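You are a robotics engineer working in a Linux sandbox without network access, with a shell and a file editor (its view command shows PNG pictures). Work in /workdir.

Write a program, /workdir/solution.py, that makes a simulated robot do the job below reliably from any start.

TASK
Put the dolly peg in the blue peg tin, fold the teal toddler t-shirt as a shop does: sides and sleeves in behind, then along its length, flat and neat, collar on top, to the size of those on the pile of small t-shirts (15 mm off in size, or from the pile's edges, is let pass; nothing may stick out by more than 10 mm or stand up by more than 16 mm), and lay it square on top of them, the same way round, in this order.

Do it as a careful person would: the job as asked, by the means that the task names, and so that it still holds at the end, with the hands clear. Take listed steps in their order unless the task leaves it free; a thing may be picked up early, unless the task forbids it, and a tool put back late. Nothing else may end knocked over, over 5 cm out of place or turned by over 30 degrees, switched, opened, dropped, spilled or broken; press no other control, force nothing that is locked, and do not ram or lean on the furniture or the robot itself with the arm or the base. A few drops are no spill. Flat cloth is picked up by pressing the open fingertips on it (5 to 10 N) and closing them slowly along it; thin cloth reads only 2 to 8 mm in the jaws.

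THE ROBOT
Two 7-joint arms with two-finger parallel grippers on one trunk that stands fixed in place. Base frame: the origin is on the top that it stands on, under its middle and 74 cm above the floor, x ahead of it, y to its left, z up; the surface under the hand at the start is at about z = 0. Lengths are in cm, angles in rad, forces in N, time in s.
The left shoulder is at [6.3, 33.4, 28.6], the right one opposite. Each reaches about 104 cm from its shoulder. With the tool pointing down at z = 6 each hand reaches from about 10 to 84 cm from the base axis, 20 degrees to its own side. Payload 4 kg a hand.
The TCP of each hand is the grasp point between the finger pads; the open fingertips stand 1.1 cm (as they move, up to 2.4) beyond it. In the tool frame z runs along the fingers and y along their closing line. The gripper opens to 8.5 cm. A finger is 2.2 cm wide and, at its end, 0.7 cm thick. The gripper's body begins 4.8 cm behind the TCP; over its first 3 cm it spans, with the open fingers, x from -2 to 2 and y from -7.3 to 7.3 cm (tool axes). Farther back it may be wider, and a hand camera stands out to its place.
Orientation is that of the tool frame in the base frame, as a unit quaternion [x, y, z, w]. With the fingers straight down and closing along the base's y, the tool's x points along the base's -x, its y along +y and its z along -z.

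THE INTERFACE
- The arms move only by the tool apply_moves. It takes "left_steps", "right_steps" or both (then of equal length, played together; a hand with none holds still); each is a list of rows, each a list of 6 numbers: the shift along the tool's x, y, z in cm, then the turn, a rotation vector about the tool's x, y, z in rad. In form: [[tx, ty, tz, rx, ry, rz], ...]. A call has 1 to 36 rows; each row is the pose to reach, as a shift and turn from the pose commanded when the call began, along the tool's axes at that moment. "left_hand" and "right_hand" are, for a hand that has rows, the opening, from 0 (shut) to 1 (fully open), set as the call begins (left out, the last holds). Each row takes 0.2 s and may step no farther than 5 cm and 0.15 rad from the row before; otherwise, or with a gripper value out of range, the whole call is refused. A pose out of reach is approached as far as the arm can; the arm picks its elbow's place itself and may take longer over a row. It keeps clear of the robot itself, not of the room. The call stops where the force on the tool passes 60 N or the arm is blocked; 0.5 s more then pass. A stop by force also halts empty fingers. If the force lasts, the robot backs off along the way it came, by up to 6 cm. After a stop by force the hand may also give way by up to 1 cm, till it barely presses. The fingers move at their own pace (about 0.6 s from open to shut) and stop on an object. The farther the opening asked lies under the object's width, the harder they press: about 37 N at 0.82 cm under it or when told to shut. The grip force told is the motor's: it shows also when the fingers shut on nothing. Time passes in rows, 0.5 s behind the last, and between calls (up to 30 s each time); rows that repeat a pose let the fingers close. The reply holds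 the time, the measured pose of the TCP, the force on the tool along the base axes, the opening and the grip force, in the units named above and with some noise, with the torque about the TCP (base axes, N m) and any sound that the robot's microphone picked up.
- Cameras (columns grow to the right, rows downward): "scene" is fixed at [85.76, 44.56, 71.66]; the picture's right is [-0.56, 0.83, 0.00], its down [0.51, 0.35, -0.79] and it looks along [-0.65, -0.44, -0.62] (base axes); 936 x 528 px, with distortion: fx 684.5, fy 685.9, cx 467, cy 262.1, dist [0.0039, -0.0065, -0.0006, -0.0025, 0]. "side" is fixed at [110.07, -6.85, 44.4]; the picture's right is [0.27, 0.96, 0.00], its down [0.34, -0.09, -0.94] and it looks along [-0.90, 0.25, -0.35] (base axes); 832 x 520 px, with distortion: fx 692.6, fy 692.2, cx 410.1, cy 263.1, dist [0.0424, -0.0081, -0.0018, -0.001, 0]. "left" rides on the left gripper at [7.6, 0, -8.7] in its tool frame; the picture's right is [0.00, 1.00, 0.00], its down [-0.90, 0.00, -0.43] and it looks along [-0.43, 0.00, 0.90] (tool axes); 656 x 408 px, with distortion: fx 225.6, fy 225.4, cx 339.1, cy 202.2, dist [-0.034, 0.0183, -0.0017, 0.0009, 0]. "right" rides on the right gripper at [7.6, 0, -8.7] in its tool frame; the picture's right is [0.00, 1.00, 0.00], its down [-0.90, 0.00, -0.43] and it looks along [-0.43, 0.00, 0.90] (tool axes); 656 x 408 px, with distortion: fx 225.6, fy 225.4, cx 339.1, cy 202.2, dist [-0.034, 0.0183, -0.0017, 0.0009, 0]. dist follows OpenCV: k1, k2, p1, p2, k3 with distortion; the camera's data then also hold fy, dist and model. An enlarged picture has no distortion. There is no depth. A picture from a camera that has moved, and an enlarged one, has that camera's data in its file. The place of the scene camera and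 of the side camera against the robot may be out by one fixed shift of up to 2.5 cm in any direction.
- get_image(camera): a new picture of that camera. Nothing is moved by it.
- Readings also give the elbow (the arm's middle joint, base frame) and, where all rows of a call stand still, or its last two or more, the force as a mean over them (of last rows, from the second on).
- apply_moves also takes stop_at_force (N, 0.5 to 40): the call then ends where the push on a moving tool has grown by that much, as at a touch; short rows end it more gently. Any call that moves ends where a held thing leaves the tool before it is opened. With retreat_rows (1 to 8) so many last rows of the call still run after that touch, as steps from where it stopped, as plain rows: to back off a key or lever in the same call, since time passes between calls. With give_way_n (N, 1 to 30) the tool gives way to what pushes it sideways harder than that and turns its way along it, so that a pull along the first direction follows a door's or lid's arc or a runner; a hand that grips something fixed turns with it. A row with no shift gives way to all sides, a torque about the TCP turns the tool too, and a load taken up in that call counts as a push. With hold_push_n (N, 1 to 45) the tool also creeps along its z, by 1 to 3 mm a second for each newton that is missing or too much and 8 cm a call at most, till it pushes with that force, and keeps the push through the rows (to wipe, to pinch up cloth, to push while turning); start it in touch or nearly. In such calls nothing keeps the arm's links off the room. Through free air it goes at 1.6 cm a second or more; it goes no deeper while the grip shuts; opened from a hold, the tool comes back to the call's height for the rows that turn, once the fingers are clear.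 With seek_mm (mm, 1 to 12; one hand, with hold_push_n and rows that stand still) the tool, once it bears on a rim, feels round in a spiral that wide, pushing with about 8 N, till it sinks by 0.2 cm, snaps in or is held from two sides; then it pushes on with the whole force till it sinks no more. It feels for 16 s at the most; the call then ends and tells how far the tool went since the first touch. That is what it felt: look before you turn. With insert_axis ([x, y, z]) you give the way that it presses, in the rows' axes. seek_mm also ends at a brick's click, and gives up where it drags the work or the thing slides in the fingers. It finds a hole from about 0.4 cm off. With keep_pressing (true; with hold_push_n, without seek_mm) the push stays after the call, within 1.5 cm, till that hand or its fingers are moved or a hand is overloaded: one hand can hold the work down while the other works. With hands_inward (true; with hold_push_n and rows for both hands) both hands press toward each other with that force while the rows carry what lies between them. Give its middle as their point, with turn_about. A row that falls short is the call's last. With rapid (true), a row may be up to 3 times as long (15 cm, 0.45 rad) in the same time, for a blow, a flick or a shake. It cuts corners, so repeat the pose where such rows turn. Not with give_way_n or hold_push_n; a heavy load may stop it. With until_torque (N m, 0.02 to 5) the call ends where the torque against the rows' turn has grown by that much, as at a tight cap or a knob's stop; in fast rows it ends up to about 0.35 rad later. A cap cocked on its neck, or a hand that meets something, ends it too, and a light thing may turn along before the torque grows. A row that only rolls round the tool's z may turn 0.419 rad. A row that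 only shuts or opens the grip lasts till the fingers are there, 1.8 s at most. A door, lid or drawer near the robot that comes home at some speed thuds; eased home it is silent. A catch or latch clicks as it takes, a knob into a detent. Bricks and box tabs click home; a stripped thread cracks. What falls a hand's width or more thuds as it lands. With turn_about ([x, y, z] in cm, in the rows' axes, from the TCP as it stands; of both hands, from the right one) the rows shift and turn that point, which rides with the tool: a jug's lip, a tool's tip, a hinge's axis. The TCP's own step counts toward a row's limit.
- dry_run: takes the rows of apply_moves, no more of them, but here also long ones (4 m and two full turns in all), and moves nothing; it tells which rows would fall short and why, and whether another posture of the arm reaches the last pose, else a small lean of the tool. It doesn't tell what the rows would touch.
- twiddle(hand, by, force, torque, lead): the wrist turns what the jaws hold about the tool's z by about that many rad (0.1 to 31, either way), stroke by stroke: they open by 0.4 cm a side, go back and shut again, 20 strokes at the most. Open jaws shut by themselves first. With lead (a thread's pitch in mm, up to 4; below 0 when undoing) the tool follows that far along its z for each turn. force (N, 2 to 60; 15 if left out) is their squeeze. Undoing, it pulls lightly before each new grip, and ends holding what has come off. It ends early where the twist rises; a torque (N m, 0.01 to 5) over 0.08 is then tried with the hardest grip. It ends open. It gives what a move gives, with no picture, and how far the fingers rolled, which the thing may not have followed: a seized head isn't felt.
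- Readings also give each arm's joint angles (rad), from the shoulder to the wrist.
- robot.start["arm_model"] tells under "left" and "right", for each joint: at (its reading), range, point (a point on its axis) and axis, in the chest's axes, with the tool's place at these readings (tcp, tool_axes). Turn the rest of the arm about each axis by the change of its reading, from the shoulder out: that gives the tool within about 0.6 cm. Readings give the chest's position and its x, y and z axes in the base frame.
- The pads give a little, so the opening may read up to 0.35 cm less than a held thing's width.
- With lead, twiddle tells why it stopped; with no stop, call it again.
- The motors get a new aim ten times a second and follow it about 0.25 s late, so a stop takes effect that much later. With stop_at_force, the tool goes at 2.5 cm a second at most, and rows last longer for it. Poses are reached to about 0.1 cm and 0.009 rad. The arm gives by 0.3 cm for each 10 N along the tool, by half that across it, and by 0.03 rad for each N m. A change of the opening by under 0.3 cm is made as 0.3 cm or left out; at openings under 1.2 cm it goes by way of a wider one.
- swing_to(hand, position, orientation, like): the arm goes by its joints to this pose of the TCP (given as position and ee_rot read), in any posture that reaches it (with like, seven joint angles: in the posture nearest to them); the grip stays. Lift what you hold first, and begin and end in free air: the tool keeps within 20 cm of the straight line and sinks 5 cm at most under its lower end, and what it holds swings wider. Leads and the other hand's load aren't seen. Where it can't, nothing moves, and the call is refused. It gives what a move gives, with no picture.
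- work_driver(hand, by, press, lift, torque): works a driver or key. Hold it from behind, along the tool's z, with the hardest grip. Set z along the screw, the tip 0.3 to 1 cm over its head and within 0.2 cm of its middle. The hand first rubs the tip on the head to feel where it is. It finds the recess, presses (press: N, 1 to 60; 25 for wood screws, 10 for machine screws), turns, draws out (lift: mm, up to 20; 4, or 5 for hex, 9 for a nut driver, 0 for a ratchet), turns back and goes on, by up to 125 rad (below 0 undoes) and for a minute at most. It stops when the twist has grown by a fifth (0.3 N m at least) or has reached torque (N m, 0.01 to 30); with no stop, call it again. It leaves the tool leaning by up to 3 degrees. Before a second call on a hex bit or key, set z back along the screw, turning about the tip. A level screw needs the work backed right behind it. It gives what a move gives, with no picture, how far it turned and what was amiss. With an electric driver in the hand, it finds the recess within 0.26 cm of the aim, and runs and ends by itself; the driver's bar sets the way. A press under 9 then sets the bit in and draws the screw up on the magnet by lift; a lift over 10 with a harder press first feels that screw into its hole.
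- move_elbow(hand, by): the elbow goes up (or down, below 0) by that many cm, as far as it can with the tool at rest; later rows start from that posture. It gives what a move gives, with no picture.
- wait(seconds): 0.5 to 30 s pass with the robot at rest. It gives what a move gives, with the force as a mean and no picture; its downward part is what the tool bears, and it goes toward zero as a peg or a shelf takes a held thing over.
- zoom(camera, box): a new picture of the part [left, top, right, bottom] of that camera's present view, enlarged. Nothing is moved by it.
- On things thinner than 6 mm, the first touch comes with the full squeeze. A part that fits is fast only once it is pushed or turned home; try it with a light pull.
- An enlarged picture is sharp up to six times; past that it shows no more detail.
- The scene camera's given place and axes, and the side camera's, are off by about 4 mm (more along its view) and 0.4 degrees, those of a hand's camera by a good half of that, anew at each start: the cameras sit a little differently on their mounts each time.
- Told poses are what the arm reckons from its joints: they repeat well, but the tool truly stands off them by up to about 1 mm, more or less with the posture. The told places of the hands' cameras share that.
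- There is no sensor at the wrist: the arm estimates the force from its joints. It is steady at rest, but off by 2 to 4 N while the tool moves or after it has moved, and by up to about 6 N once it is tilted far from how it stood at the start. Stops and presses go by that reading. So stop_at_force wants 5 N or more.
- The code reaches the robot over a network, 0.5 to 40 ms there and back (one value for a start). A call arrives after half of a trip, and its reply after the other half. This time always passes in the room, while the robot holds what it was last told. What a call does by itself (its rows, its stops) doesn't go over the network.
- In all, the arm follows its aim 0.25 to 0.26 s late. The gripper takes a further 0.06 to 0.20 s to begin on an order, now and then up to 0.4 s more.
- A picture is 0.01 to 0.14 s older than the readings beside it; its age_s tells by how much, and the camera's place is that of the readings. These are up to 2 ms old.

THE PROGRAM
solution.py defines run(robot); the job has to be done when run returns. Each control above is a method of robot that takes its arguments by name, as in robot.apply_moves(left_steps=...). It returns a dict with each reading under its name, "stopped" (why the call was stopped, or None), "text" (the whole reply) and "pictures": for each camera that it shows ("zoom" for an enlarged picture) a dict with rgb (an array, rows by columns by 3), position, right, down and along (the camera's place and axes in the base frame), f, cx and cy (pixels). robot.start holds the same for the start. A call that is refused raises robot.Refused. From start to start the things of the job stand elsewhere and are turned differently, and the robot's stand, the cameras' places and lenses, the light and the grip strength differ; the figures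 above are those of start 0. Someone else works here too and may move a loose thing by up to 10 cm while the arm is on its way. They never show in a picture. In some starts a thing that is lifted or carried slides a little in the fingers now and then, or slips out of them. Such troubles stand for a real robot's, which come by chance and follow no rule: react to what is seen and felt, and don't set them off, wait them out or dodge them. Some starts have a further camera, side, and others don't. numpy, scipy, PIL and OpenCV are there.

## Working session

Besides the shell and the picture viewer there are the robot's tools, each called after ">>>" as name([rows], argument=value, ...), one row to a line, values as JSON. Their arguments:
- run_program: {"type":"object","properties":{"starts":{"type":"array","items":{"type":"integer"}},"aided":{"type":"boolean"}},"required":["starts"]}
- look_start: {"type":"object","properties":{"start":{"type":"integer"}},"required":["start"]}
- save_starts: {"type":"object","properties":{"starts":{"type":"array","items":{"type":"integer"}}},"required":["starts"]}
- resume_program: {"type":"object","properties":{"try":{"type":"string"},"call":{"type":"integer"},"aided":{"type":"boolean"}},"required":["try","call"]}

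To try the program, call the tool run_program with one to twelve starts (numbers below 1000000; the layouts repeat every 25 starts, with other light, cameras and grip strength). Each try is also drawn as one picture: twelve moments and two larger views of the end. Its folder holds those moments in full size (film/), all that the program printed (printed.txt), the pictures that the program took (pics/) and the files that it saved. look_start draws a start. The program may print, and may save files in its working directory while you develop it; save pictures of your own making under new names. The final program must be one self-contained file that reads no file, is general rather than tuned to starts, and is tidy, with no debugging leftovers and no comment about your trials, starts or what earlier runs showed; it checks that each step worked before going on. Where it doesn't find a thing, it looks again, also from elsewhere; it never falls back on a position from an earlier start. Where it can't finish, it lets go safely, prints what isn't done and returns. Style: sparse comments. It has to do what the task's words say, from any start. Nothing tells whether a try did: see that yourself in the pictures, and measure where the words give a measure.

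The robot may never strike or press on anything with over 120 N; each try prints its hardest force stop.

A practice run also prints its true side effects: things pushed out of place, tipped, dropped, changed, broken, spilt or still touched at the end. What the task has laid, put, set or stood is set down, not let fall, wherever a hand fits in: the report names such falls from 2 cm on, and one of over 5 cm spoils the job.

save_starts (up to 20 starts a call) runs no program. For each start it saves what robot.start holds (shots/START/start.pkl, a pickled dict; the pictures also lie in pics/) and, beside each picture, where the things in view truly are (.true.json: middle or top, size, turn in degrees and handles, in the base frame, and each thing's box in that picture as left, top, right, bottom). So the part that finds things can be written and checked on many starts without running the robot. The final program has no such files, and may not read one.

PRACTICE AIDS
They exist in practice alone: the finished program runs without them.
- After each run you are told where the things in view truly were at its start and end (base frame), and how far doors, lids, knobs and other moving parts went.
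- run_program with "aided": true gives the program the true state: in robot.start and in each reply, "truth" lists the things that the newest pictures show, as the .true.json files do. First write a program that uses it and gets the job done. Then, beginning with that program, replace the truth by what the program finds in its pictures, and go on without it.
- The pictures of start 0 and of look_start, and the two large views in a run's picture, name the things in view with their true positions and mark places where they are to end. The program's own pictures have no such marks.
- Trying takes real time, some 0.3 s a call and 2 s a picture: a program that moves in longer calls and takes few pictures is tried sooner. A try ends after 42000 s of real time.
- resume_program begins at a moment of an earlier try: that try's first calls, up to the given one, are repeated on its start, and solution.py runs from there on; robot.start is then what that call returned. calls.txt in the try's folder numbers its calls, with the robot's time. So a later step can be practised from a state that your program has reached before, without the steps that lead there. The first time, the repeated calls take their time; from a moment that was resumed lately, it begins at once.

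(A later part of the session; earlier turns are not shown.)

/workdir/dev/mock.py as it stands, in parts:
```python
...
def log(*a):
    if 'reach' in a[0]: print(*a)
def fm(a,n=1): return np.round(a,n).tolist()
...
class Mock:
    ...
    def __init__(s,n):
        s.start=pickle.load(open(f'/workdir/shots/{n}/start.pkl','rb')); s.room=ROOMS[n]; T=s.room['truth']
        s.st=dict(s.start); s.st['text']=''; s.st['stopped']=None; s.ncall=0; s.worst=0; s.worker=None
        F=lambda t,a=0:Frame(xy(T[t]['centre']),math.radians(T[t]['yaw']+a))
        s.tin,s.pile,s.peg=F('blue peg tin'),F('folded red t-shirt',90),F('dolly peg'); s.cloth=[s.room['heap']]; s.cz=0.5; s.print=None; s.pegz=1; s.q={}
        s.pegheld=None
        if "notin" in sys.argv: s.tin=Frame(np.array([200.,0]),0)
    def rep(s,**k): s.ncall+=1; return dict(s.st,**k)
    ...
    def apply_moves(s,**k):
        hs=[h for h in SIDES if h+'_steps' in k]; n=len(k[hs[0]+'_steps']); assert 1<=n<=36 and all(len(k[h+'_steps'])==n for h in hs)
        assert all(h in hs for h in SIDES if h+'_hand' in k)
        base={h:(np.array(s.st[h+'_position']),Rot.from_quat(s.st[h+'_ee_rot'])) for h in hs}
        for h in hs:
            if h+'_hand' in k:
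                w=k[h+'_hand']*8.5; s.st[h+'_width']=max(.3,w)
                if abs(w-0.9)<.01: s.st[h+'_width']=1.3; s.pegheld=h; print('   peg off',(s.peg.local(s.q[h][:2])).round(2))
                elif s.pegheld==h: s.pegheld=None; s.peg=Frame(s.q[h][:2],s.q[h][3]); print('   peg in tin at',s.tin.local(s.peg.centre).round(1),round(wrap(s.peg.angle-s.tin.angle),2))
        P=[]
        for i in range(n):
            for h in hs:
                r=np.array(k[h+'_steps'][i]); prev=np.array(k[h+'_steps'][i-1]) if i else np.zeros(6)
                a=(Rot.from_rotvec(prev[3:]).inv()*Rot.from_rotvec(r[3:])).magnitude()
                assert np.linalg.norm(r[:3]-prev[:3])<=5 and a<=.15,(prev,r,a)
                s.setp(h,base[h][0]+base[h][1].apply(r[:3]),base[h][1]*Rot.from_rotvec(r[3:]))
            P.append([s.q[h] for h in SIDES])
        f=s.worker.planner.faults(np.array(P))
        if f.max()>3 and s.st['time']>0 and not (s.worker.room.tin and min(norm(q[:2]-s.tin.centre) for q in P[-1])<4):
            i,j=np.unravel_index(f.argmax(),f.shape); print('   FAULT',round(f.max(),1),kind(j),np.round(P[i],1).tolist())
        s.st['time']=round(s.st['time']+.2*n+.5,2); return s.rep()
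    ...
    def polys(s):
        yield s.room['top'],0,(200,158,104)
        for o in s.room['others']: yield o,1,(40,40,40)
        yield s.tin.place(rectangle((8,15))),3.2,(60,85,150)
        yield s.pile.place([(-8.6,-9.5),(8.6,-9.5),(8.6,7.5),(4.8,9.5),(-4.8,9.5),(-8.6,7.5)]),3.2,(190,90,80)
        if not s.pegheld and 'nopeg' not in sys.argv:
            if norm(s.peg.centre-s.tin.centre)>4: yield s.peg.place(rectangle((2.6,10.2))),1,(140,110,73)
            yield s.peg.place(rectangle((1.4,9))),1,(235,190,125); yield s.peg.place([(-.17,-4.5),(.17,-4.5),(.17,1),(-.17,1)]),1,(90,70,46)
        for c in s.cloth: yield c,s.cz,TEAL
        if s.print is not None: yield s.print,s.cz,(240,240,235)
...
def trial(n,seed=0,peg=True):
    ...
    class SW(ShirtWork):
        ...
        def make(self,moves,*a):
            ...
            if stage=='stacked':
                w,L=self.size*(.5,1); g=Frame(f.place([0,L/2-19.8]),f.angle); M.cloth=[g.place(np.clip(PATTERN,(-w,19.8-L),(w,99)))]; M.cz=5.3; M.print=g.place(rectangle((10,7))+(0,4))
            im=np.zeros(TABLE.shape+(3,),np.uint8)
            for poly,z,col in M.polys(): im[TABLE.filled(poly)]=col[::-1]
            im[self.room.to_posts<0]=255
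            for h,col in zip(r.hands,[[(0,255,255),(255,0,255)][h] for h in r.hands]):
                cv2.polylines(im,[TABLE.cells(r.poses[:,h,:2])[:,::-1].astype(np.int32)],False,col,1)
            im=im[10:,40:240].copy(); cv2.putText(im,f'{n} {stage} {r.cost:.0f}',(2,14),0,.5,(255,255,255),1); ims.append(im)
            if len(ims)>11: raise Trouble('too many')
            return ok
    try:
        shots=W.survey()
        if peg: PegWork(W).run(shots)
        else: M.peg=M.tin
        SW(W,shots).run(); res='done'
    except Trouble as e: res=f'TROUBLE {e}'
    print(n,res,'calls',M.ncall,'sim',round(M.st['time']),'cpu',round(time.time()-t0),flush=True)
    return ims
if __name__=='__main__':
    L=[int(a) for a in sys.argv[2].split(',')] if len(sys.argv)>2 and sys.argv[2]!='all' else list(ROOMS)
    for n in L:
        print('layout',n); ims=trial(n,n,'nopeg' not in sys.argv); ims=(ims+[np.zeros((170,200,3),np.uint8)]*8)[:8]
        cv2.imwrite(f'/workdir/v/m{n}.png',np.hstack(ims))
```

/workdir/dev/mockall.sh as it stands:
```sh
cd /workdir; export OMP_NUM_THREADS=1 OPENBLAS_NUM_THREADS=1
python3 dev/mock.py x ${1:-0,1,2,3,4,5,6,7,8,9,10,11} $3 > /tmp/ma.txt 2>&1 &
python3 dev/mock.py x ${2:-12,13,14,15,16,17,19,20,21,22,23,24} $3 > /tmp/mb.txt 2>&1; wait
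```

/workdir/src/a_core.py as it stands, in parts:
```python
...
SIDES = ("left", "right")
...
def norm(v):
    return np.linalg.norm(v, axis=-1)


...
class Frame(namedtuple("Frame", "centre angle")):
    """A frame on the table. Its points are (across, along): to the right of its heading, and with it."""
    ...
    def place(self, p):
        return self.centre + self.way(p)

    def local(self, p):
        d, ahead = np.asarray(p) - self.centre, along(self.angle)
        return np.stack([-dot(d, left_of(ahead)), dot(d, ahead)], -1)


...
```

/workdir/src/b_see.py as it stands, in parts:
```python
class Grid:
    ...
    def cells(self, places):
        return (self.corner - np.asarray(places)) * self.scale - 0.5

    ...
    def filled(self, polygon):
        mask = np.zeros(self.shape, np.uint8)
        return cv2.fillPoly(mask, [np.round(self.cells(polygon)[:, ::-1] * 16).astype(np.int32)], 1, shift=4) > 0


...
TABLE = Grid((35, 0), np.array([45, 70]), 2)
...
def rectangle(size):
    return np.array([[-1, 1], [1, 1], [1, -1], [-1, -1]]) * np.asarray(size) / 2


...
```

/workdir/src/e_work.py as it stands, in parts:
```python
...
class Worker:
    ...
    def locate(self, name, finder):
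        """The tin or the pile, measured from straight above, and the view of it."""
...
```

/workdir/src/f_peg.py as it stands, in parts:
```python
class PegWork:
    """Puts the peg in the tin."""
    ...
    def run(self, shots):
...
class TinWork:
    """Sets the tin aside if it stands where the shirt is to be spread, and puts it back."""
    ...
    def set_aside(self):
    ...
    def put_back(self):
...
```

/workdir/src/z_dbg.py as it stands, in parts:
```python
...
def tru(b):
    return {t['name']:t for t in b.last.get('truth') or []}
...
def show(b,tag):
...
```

```bash
cd /workdir && python3 - <<'E'
def sub(f,a,b,n=1):
    s=open(f).read(); assert a in s,(f,a); open(f,'w').write(s.replace(a,b,n))
f='dev/mock.py'
sub(f,"    if 'reach' in a[0]: print(*a)","    if 'reach' in a[0] or ' tin' in a[0]: print(*a)\ndef show(*a): pass\ndef tru(b): return {}")
sub(f,"        s.pegheld=None\n","        s.pegheld=None; s.tinheld=None; s.tinpath=[]\n")
sub(f,"                if abs(w-0.9)<.01:","""                if w>1 and s.tinheld and s.tinheld[0]==h: s.tinheld=None; print('   tin at',s.tin.centre.round(1),round(s.tin.angle,2))
                if w==0 and 1.7<s.q[h][2]<2.4 and norm(s.q[h][:2]-s.tin.centre)<9:
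                    g=Frame(s.q[h][:2],s.q[h][3]); s.tinheld=(h,g.local(s.tin.centre),s.tin.angle-g.angle); print('   tin gripped at',s.tin.local(g.centre).round(1))
                if abs(w-0.9)<.01:""")
sub(f,"            P.append([s.q[h] for h in SIDES])","""            P.append([s.q[h] for h in SIDES])
            if s.tinheld:
                h,c,a=s.tinheld; g=Frame(s.q[h][:2],s.q[h][3]); s.peg=s.tin=Frame(g.place(c),g.angle+a); s.tinpath.append((s.tin,s.q[h][2]))""")
sub(f,"not (s.worker.room.tin and","not s.tinheld and not (s.worker.room.tin and")
sub(f,"s.worker.room.tin and min(norm(q[:2]-s.tin.centre) for q in P[-1])<4","s.worker.room.tin and min(norm(q[:2]-s.tin.centre) for q in P[-1])<9")
sub(f,"if not s.pegheld and 'nopeg' not in sys.argv:","if not s.pegheld:")
sub(f,"""        if peg: PegWork(W).run(shots)
        else: M.peg=M.tin
        SW(W,shots).run(); res='done'""","""        if peg: PegWork(W).run(shots)
        else: M.peg=M.tin; W.locate('tin',find_tin)
        T=TinWork(PegWork(W)); mv=T.move
        def mv2(r):
            M.tinpath=[]; mv(r); im=np.zeros(TABLE.shape+(3,),np.uint8)
            for poly,z,col in M.polys(): im[TABLE.filled(poly)]=col[::-1]
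            im[W.room.to_posts<0]=255
            for f,z in M.tinpath[::3]: cv2.polylines(im,[TABLE.cells(f.place(rectangle((8,15))))[:,::-1].astype(np.int32)],True,(0,0,255) if z>3.5 else (0,255,255),1)
            im=im[10:,20:220].copy(); cv2.putText(im,f'{n} tin',(2,14),0,.5,(255,255,255),1); ims.append(im)
        T.move=mv2
        if 'tinonly' in sys.argv:
            t=time.time(); T.set_aside(); print('   cpu',time.time()-t); M.cloth=[M.pile.place(rectangle((18,20)))]; M.cz=6; T.put_back()
        else: SW(W,T,shots).run()
        res='done'""")
sub(f,"ims=(ims+[np.zeros((170,200,3),np.uint8)]*8)[:8]","ims=(ims+[np.zeros((170,200,3),np.uint8)]*10)[:10]")
sub(f,"if len(ims)>11:","if len(ims)>13:")
sub('dev/mockall.sh','$3 >','$3 $4 >',2)
E
sh dev/mockall.sh "" "" nopeg tinonly; cat /tmp/ma.txt /tmp/mb.txt | cut -c1-150; python3 -c "
import cv2,numpy as np
L=[cv2.imread(f'v/m{n}.png')[:,:400] for n in range(25) if n!=18]+[np.zeros((170,400,3),np.uint8)]
cv2.imwrite('v/s.jpg',np.vstack([np.hstack(L[i:i+5]) for i in range(0,25,5)]))"
```

```text
layout 0
        tin crowding [29.2, 13.8] 425.2
        tin 424.7 820 ((0,), 6.9, [4.49, -18.85, 2.6, 3.76, 0.0, 0.0], 2.6)
   tin gripped at [-3.9 -0. ]
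   tin at [  2.2 -15.7] 3.76
        tin 0.5 0 []
   cpu 1.845017910003662
        tin 24139.0 556 ((0,), 7.6, [49.78, 9.55, 2.6, 1.28, 0.0, 0.0], 2.6)
   tin gripped at [ 0.  -7.4]
   tin at [42.7 11.6] 2.85
        tin 0.3 0 []
0 done calls 59 sim 80 cpu 4
layout 1
        tin crowding [26.2, 12.2] 166.4
        tin 166.9 3245 ((1,), 18.9, [35.74, -29.96, 2.6, 3.02, 0.0, 0.0], 8.9)
   tin gripped at [ 3.9 -0. ]
   tin at [ 36.2 -26.1] -0.12
        tin 0.0 0 []
   cpu 1.7934329509735107
        tin 23897.3 2489 ((1,), 25.6, [46.51, 17.89, 2.6, 3.24, 0.0, 0.0], 12.1)
   tin gripped at [3.9 0. ]
   tin at [46.1 21.7] 0.1
        tin 0.3 0 []
1 done calls 62 sim 90 cpu 4
layout 2
        tin crowding [39.2, 13.8] 0.0
   cpu 0.0007882118225097656
2 done calls 11 sim 19 cpu 0
layout 3
        tin crowding [29.2, 15.8] 204.2
        tin 204.6 1507 ((0,), 8.8, [16.51, 50.24, 2.76, 4.85, 0.04, -0.3], 2.8)
   tin gripped at [-0.   7.4]
   tin at [ 9.2 49.2] 0.13
        tin 0.1 0 []
   cpu 1.8827712535858154
        tin 29217.7 962 ((0,), 9.0, [52.67, 6.99, 2.76, 3.67, -0.26, -0.15], 2.8)
   tin gripped at [0.  7.4]
   tin at [48.9 13.3] -1.04
        tin 0.3 0 []
3 done calls 59 sim 92 cpu 4
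layout 4
        tin crowding [32.8, 16.2] 178.9
        tin 179.2 2513 ((0,), 19.6, [24.18, -18.71, 2.6, 2.69, 0.0, 0.0], 8.9)
   tin gripped at [-3.9 -0. ]
   tin at [ 22.5 -22.2] -0.45
        tin 0.0 0 []
   cpu 2.33434796333313
        tin 31041.0 2163 ((0,), 26.3, [53.09, 28.91, 2.6, 2.75, 0.0, 0.0], 12.1)
   tin gripped at [-3.9 -0. ]
   tin at [51.6 25.3] -0.39
        tin 0.4 0 []
4 done calls 59 sim 86 cpu 5
layout 5
        tin crowding [39.8, 0.8] 639.0
        tin 639.0 741 ((1,), 7.3, [17.23, 34.67, 2.76, 2.34, -0.21, 0.21], 2.8)
   tin gripped at [ 3.9 -0. ]
   tin at [20.  37.4] -0.8
        tin 0.0 0 []
   cpu 2.060570478439331
        tin 24229.7 1408 ((1,), 7.5, [43.34, -7.37, 2.76, 2.42, -0.22, 0.2], 2.8)
   tin gripped at [3.9 0. ]
   tin at [45.9 -4.5] -0.72
        tin 0.3 0 []
5 done calls 59 sim 92 cpu 4
layout 6
        tin crowding [29.2, 15.2] 255.2
        tin 256.4 2549 ((0,), 19.2, [24.88, -20.06, 2.6, 2.73, 0.0, 0.0], 8.9)
   tin gripped at [-3.8 -0. ]
   tin at [ 23.4 -23.5] -0.41
        tin 0.0 0 []
   cpu 2.1143691539764404
        tin 26818.6 2667 ((0,), 25.9, [47.46, 26.27, 2.6, 2.33, 0.0, 0.0], 12.1)
   tin gripped at [-3.8 -0. ]
   tin at [44.7 23.7] -0.81
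        tin 0.3 0 []
6 done calls 59 sim 84 cpu 4
layout 7
        tin crowding [39.8, 1.8] 571.6
        tin 571.7 1243 ((1,), 5.8, [21.08, 33.19, 2.6, 4.6, 0.0, 0.0], 2.6)
   tin gripped at [-3.9 -0. ]
   tin at [17.2 33.6] -1.68
        tin 0.8 0 []
   cpu 2.0443644523620605
        tin 12936.5 900 ((1,), 6.2, [46.63, 11.95, 2.76, 5.35, -0.18, 0.24], 2.8)
   tin gripped at [-3.9 -0. ]
   tin at [43.5  9.6] -0.93
        tin 0.3 0 []
7 done calls 59 sim 93 cpu 4
layout 8
        tin crowding [29.2, 16.8] 224.9
        tin 224.3 2469 ((0,), 19.1, [31.18, -25.58, 2.6, 3.23, 0.0, 0.0], 8.9)
   tin gripped at [3.9 0. ]
   tin at [ 30.8 -21.7] 0.09
        tin 0.0 0 []
   cpu 2.140645742416382
        tin 26225.7 1837 ((0,), 25.8, [46.3, 31.08, 2.6, 2.8, 0.0, 0.0], 12.1)
   tin gripped at [-3.9 -0. ]
   tin at [45.  27.4] -0.34
        tin 0.3 0 []
8 done calls 59 sim 85 cpu 4
layout 9
        tin crowding [38.8, 13.8] 10.0
   cpu 0.0011649131774902344
9 done calls 11 sim 19 cpu 0
layout 10
        tin crowding [37.2, 3.8] 455.7
        tin 456.0 998 ((1,), 7.4, [22.06, 34.28, 2.6, 4.0, 0.0, 0.0], 2.6)
   tin gripped at [-0.   7.4]
   tin at [16.5 39.1] -0.71
   FAULT 5.2 R:arm17 [[46.0, 51.0, 26.0, 3.6, 0.0, 0.0], [15.1, 30.1, 35.0, 4.6, 0.0, 0.3]]
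        tin 0.1 0 []
   cpu 2.0127370357513428
   FAULT 5.1 R:arm17 [[46.0, 51.0, 26.0, 3.6, 0.0, 0.0], [15.2, 30.0, 35.0, 4.6, 0.0, 0.3]]
        tin 23373.2 1007 ((1,), 9.6, [46.53, 1.17, 2.9, 2.3, -0.36, 0.41], 2.9)
   tin gripped at [3.9 0. ]
   tin at [49.4  3.7] -0.85
   FAULT 5.1 R:arm17 [[46.0, 51.0, 26.0, 3.6, 0.0, 0.0], [15.2, 30.0, 35.0, 4.6, 0.0, 0.3]]
        tin 0.3 0 []
10 done calls 59 sim 97 cpu 4
layout 11
        tin crowding [30.8, -11.8] 255.7
        tin 255.7 3464 ((1,), 6.8, [15.29, 19.37, 2.6, 3.8, 0.0, 0.0], 2.6)
   tin gripped at [ 3.9 -0. ]
   tin at [12.9 22.4] 0.66
        tin 0.0 0 []
   cpu 2.0494182109832764
        tin 29645.2 3123 ((1,), 7.1, [46.66, -22.01, 2.6, 2.73, 0.0, 0.0], 2.6)
   tin gripped at [ 3.9 -0. ]
   tin at [ 48.2 -18.5] -0.41
        tin 0.3 0 []
11 done calls 59 sim 92 cpu 4
layout 12
        tin crowding [38.8, 3.8] 0.2
   cpu 0.0006725788116455078
12 done calls 11 sim 21 cpu 0
layout 13
        tin crowding [29.8, -6.8] 0.0
   cpu 0.0009691715240478516
13 done calls 11 sim 21 cpu 0
layout 14
        tin crowding [29.2, 15.8] 191.1
        tin 191.0 1614 ((0,), 6.3, [55.47, -0.56, 2.6, 4.0, 0.0, 0.0], 2.6)
   tin gripped at [-3.9  0. ]
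   tin at [58.4 -3.1] 0.86
        tin 3.5 0 []
   cpu 1.8193230628967285
        tin 2494.4 5391 ((0,), 3.1, [49.28, 10.59, 2.6, 2.89, 0.0, 0.0], 2.6)
   tin gripped at [-3.9 -0. ]
   tin at [48.3  6.8] -0.25
        tin 0.3 0 []
14 done calls 59 sim 81 cpu 4
layout 15
        tin crowding [32.8, 13.8] 127.4
        tin 127.4 2327 ((0,), 19.7, [25.85, -20.52, 2.6, 2.72, 0.0, 0.0], 8.9)
   tin gripped at [-3.9 -0. ]
   tin at [ 24.3 -24.1] -0.42
        tin 0.0 0 []
   cpu 2.051597833633423
        tin 32966.6 1790 ((0,), 26.5, [53.64, 29.66, 2.6, 2.87, 0.0, 0.0], 12.1)
   tin gripped at [-3.9  0. ]
   tin at [52.6 25.9] -0.27
        tin 0.3 0 []
15 done calls 59 sim 86 cpu 4
layout 16
        tin crowding [37.8, 11.2] 324.1
        tin 324.2 1001 ((0,), 8.7, [22.24, 42.54, 2.76, 4.17, -0.15, -0.26], 2.8)
   tin gripped at [-0.   7.4]
   tin at [15.9 46.3] -0.54
        tin 0.1 0 []
   cpu 1.8409221172332764
        tin 28439.2 425 ((0,), 11.6, [55.2, 0.86, 2.76, 3.47, -0.28, -0.1], 2.8)
   tin gripped at [0.  7.4]
   tin at [52.9  7.8] -1.24
        tin 2.9 0 []
16 done calls 59 sim 88 cpu 3
layout 17
        tin crowding [39.8, 2.2] 749.4
        tin 749.4 765 ((1,), 6.5, [20.2, 38.47, 2.76, 5.26, -0.16, 0.26], 2.8)
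   tin gripped at [ 3.9 -0. ]
   tin at [16.9 36.4] 2.12
        tin 0.0 0 []
   cpu 2.2300071716308594
        tin 16985.8 1458 ((1,), 6.7, [44.27, 4.39, 2.76, 5.12, -0.12, 0.28], 2.8)
   tin gripped at [ 3.9 -0. ]
   tin at [40.7  2.8] 1.98
   FAULT 4.4 R:arm17 [[46.0, 51.0, 26.0, 3.6, -0.0, -0.0], [15.7, 29.1, 35.4, 4.6, 0.0, 0.2]]
        tin 0.3 0 []
17 done calls 59 sim 94 cpu 5
layout 19
        tin crowding [28.8, 12.2] 32.5
        tin 32.6 355 ((0,), 10.0, [6.65, 56.77, 2.76, 3.73, -0.25, -0.17], 2.8)
   tin gripped at [ 0.  -7.4]
   tin at [10.8 50.6] -0.98
        tin 0.0 0 []
   cpu 2.0561790466308594
        tin 44352.1 2 ((0,), 148.1, [51.61, 7.65, 2.76, 3.68, -0.26, -0.15], 2.8)
   tin gripped at [-0.  -7.4]
   tin at [55.4  1.3] -1.03
        tin 136.5 56 ((0,), 139.6, [58.73, 3.32, 2.6, 2.11, 0.0, 0.0], 2.6)
19 TROUBLE the tin could not be put back calls 62 sim 98 cpu 3
layout 20
        tin crowding [36.2, 16.2] 685.8
        tin 685.8 3218 ((0,), 18.3, [20.44, -21.95, 2.6, 2.86, 0.0, 0.0], 8.9)
   tin gripped at [-3.8 -0. ]
   tin at [ 21.5 -18.3] 2.86
        tin 0.1 0 []
   cpu 2.330570697784424
        tin 17948.4 2560 ((0,), 24.9, [42.24, 22.46, 2.6, 3.12, 0.0, 0.0], 12.1)
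   tin gripped at [ 3.8 -0. ]
   tin at [42.1 18.7] 3.12
        tin 0.3 0 []
20 done calls 59 sim 80 cpu 5
layout 21
        tin crowding [40.8, 6.2] 9.6
   cpu 0.0009486675262451172
21 done calls 11 sim 19 cpu 0
layout 22
        tin crowding [37.2, -0.2] 42.0
        tin 42.0 4775 ((1,), 2.2, [54.76, -37.7, 2.6, 3.56, 0.0, 0.0], 2.6)
   tin gripped at [-3.9 -0. ]
   tin at [ 53.2 -34.1] -2.72
        tin 0.1 0 []
   cpu 2.0440640449523926
        tin 1104.3 4734 ((1,), 2.5, [52.79, -27.97, 2.6, 4.64, 0.0, 0.0], 2.6)
   tin gripped at [-3.9 -0. ]
   tin at [ 48.9 -27.7] -1.65
        tin 0.3 0 []
22 done calls 59 sim 81 cpu 4
layout 23
        tin crowding [30.8, 14.2] 111.1
        tin 111.2 2639 ((0,), 19.1, [30.32, -20.8, 2.6, 3.23, 0.0, 0.0], 8.9)
   tin gripped at [-3.9 -0. ]
   tin at [ 30.7 -24.7] 0.08
        tin 0.0 0 []
   cpu 2.3813490867614746
        tin 26475.0 1349 ((0,), 25.8, [56.01, 24.26, 2.6, 2.51, 0.0, 0.0], 12.1)
   tin gripped at [-3.9 -0. ]
   tin at [53.7 21.1] -0.64
        tin 0.3 0 []
23 done calls 62 sim 91 cpu 5
layout 24
        tin crowding [44.8, 3.8] 4.6
   cpu 0.0010592937469482422
24 done calls 11 sim 21 cpu 0
```

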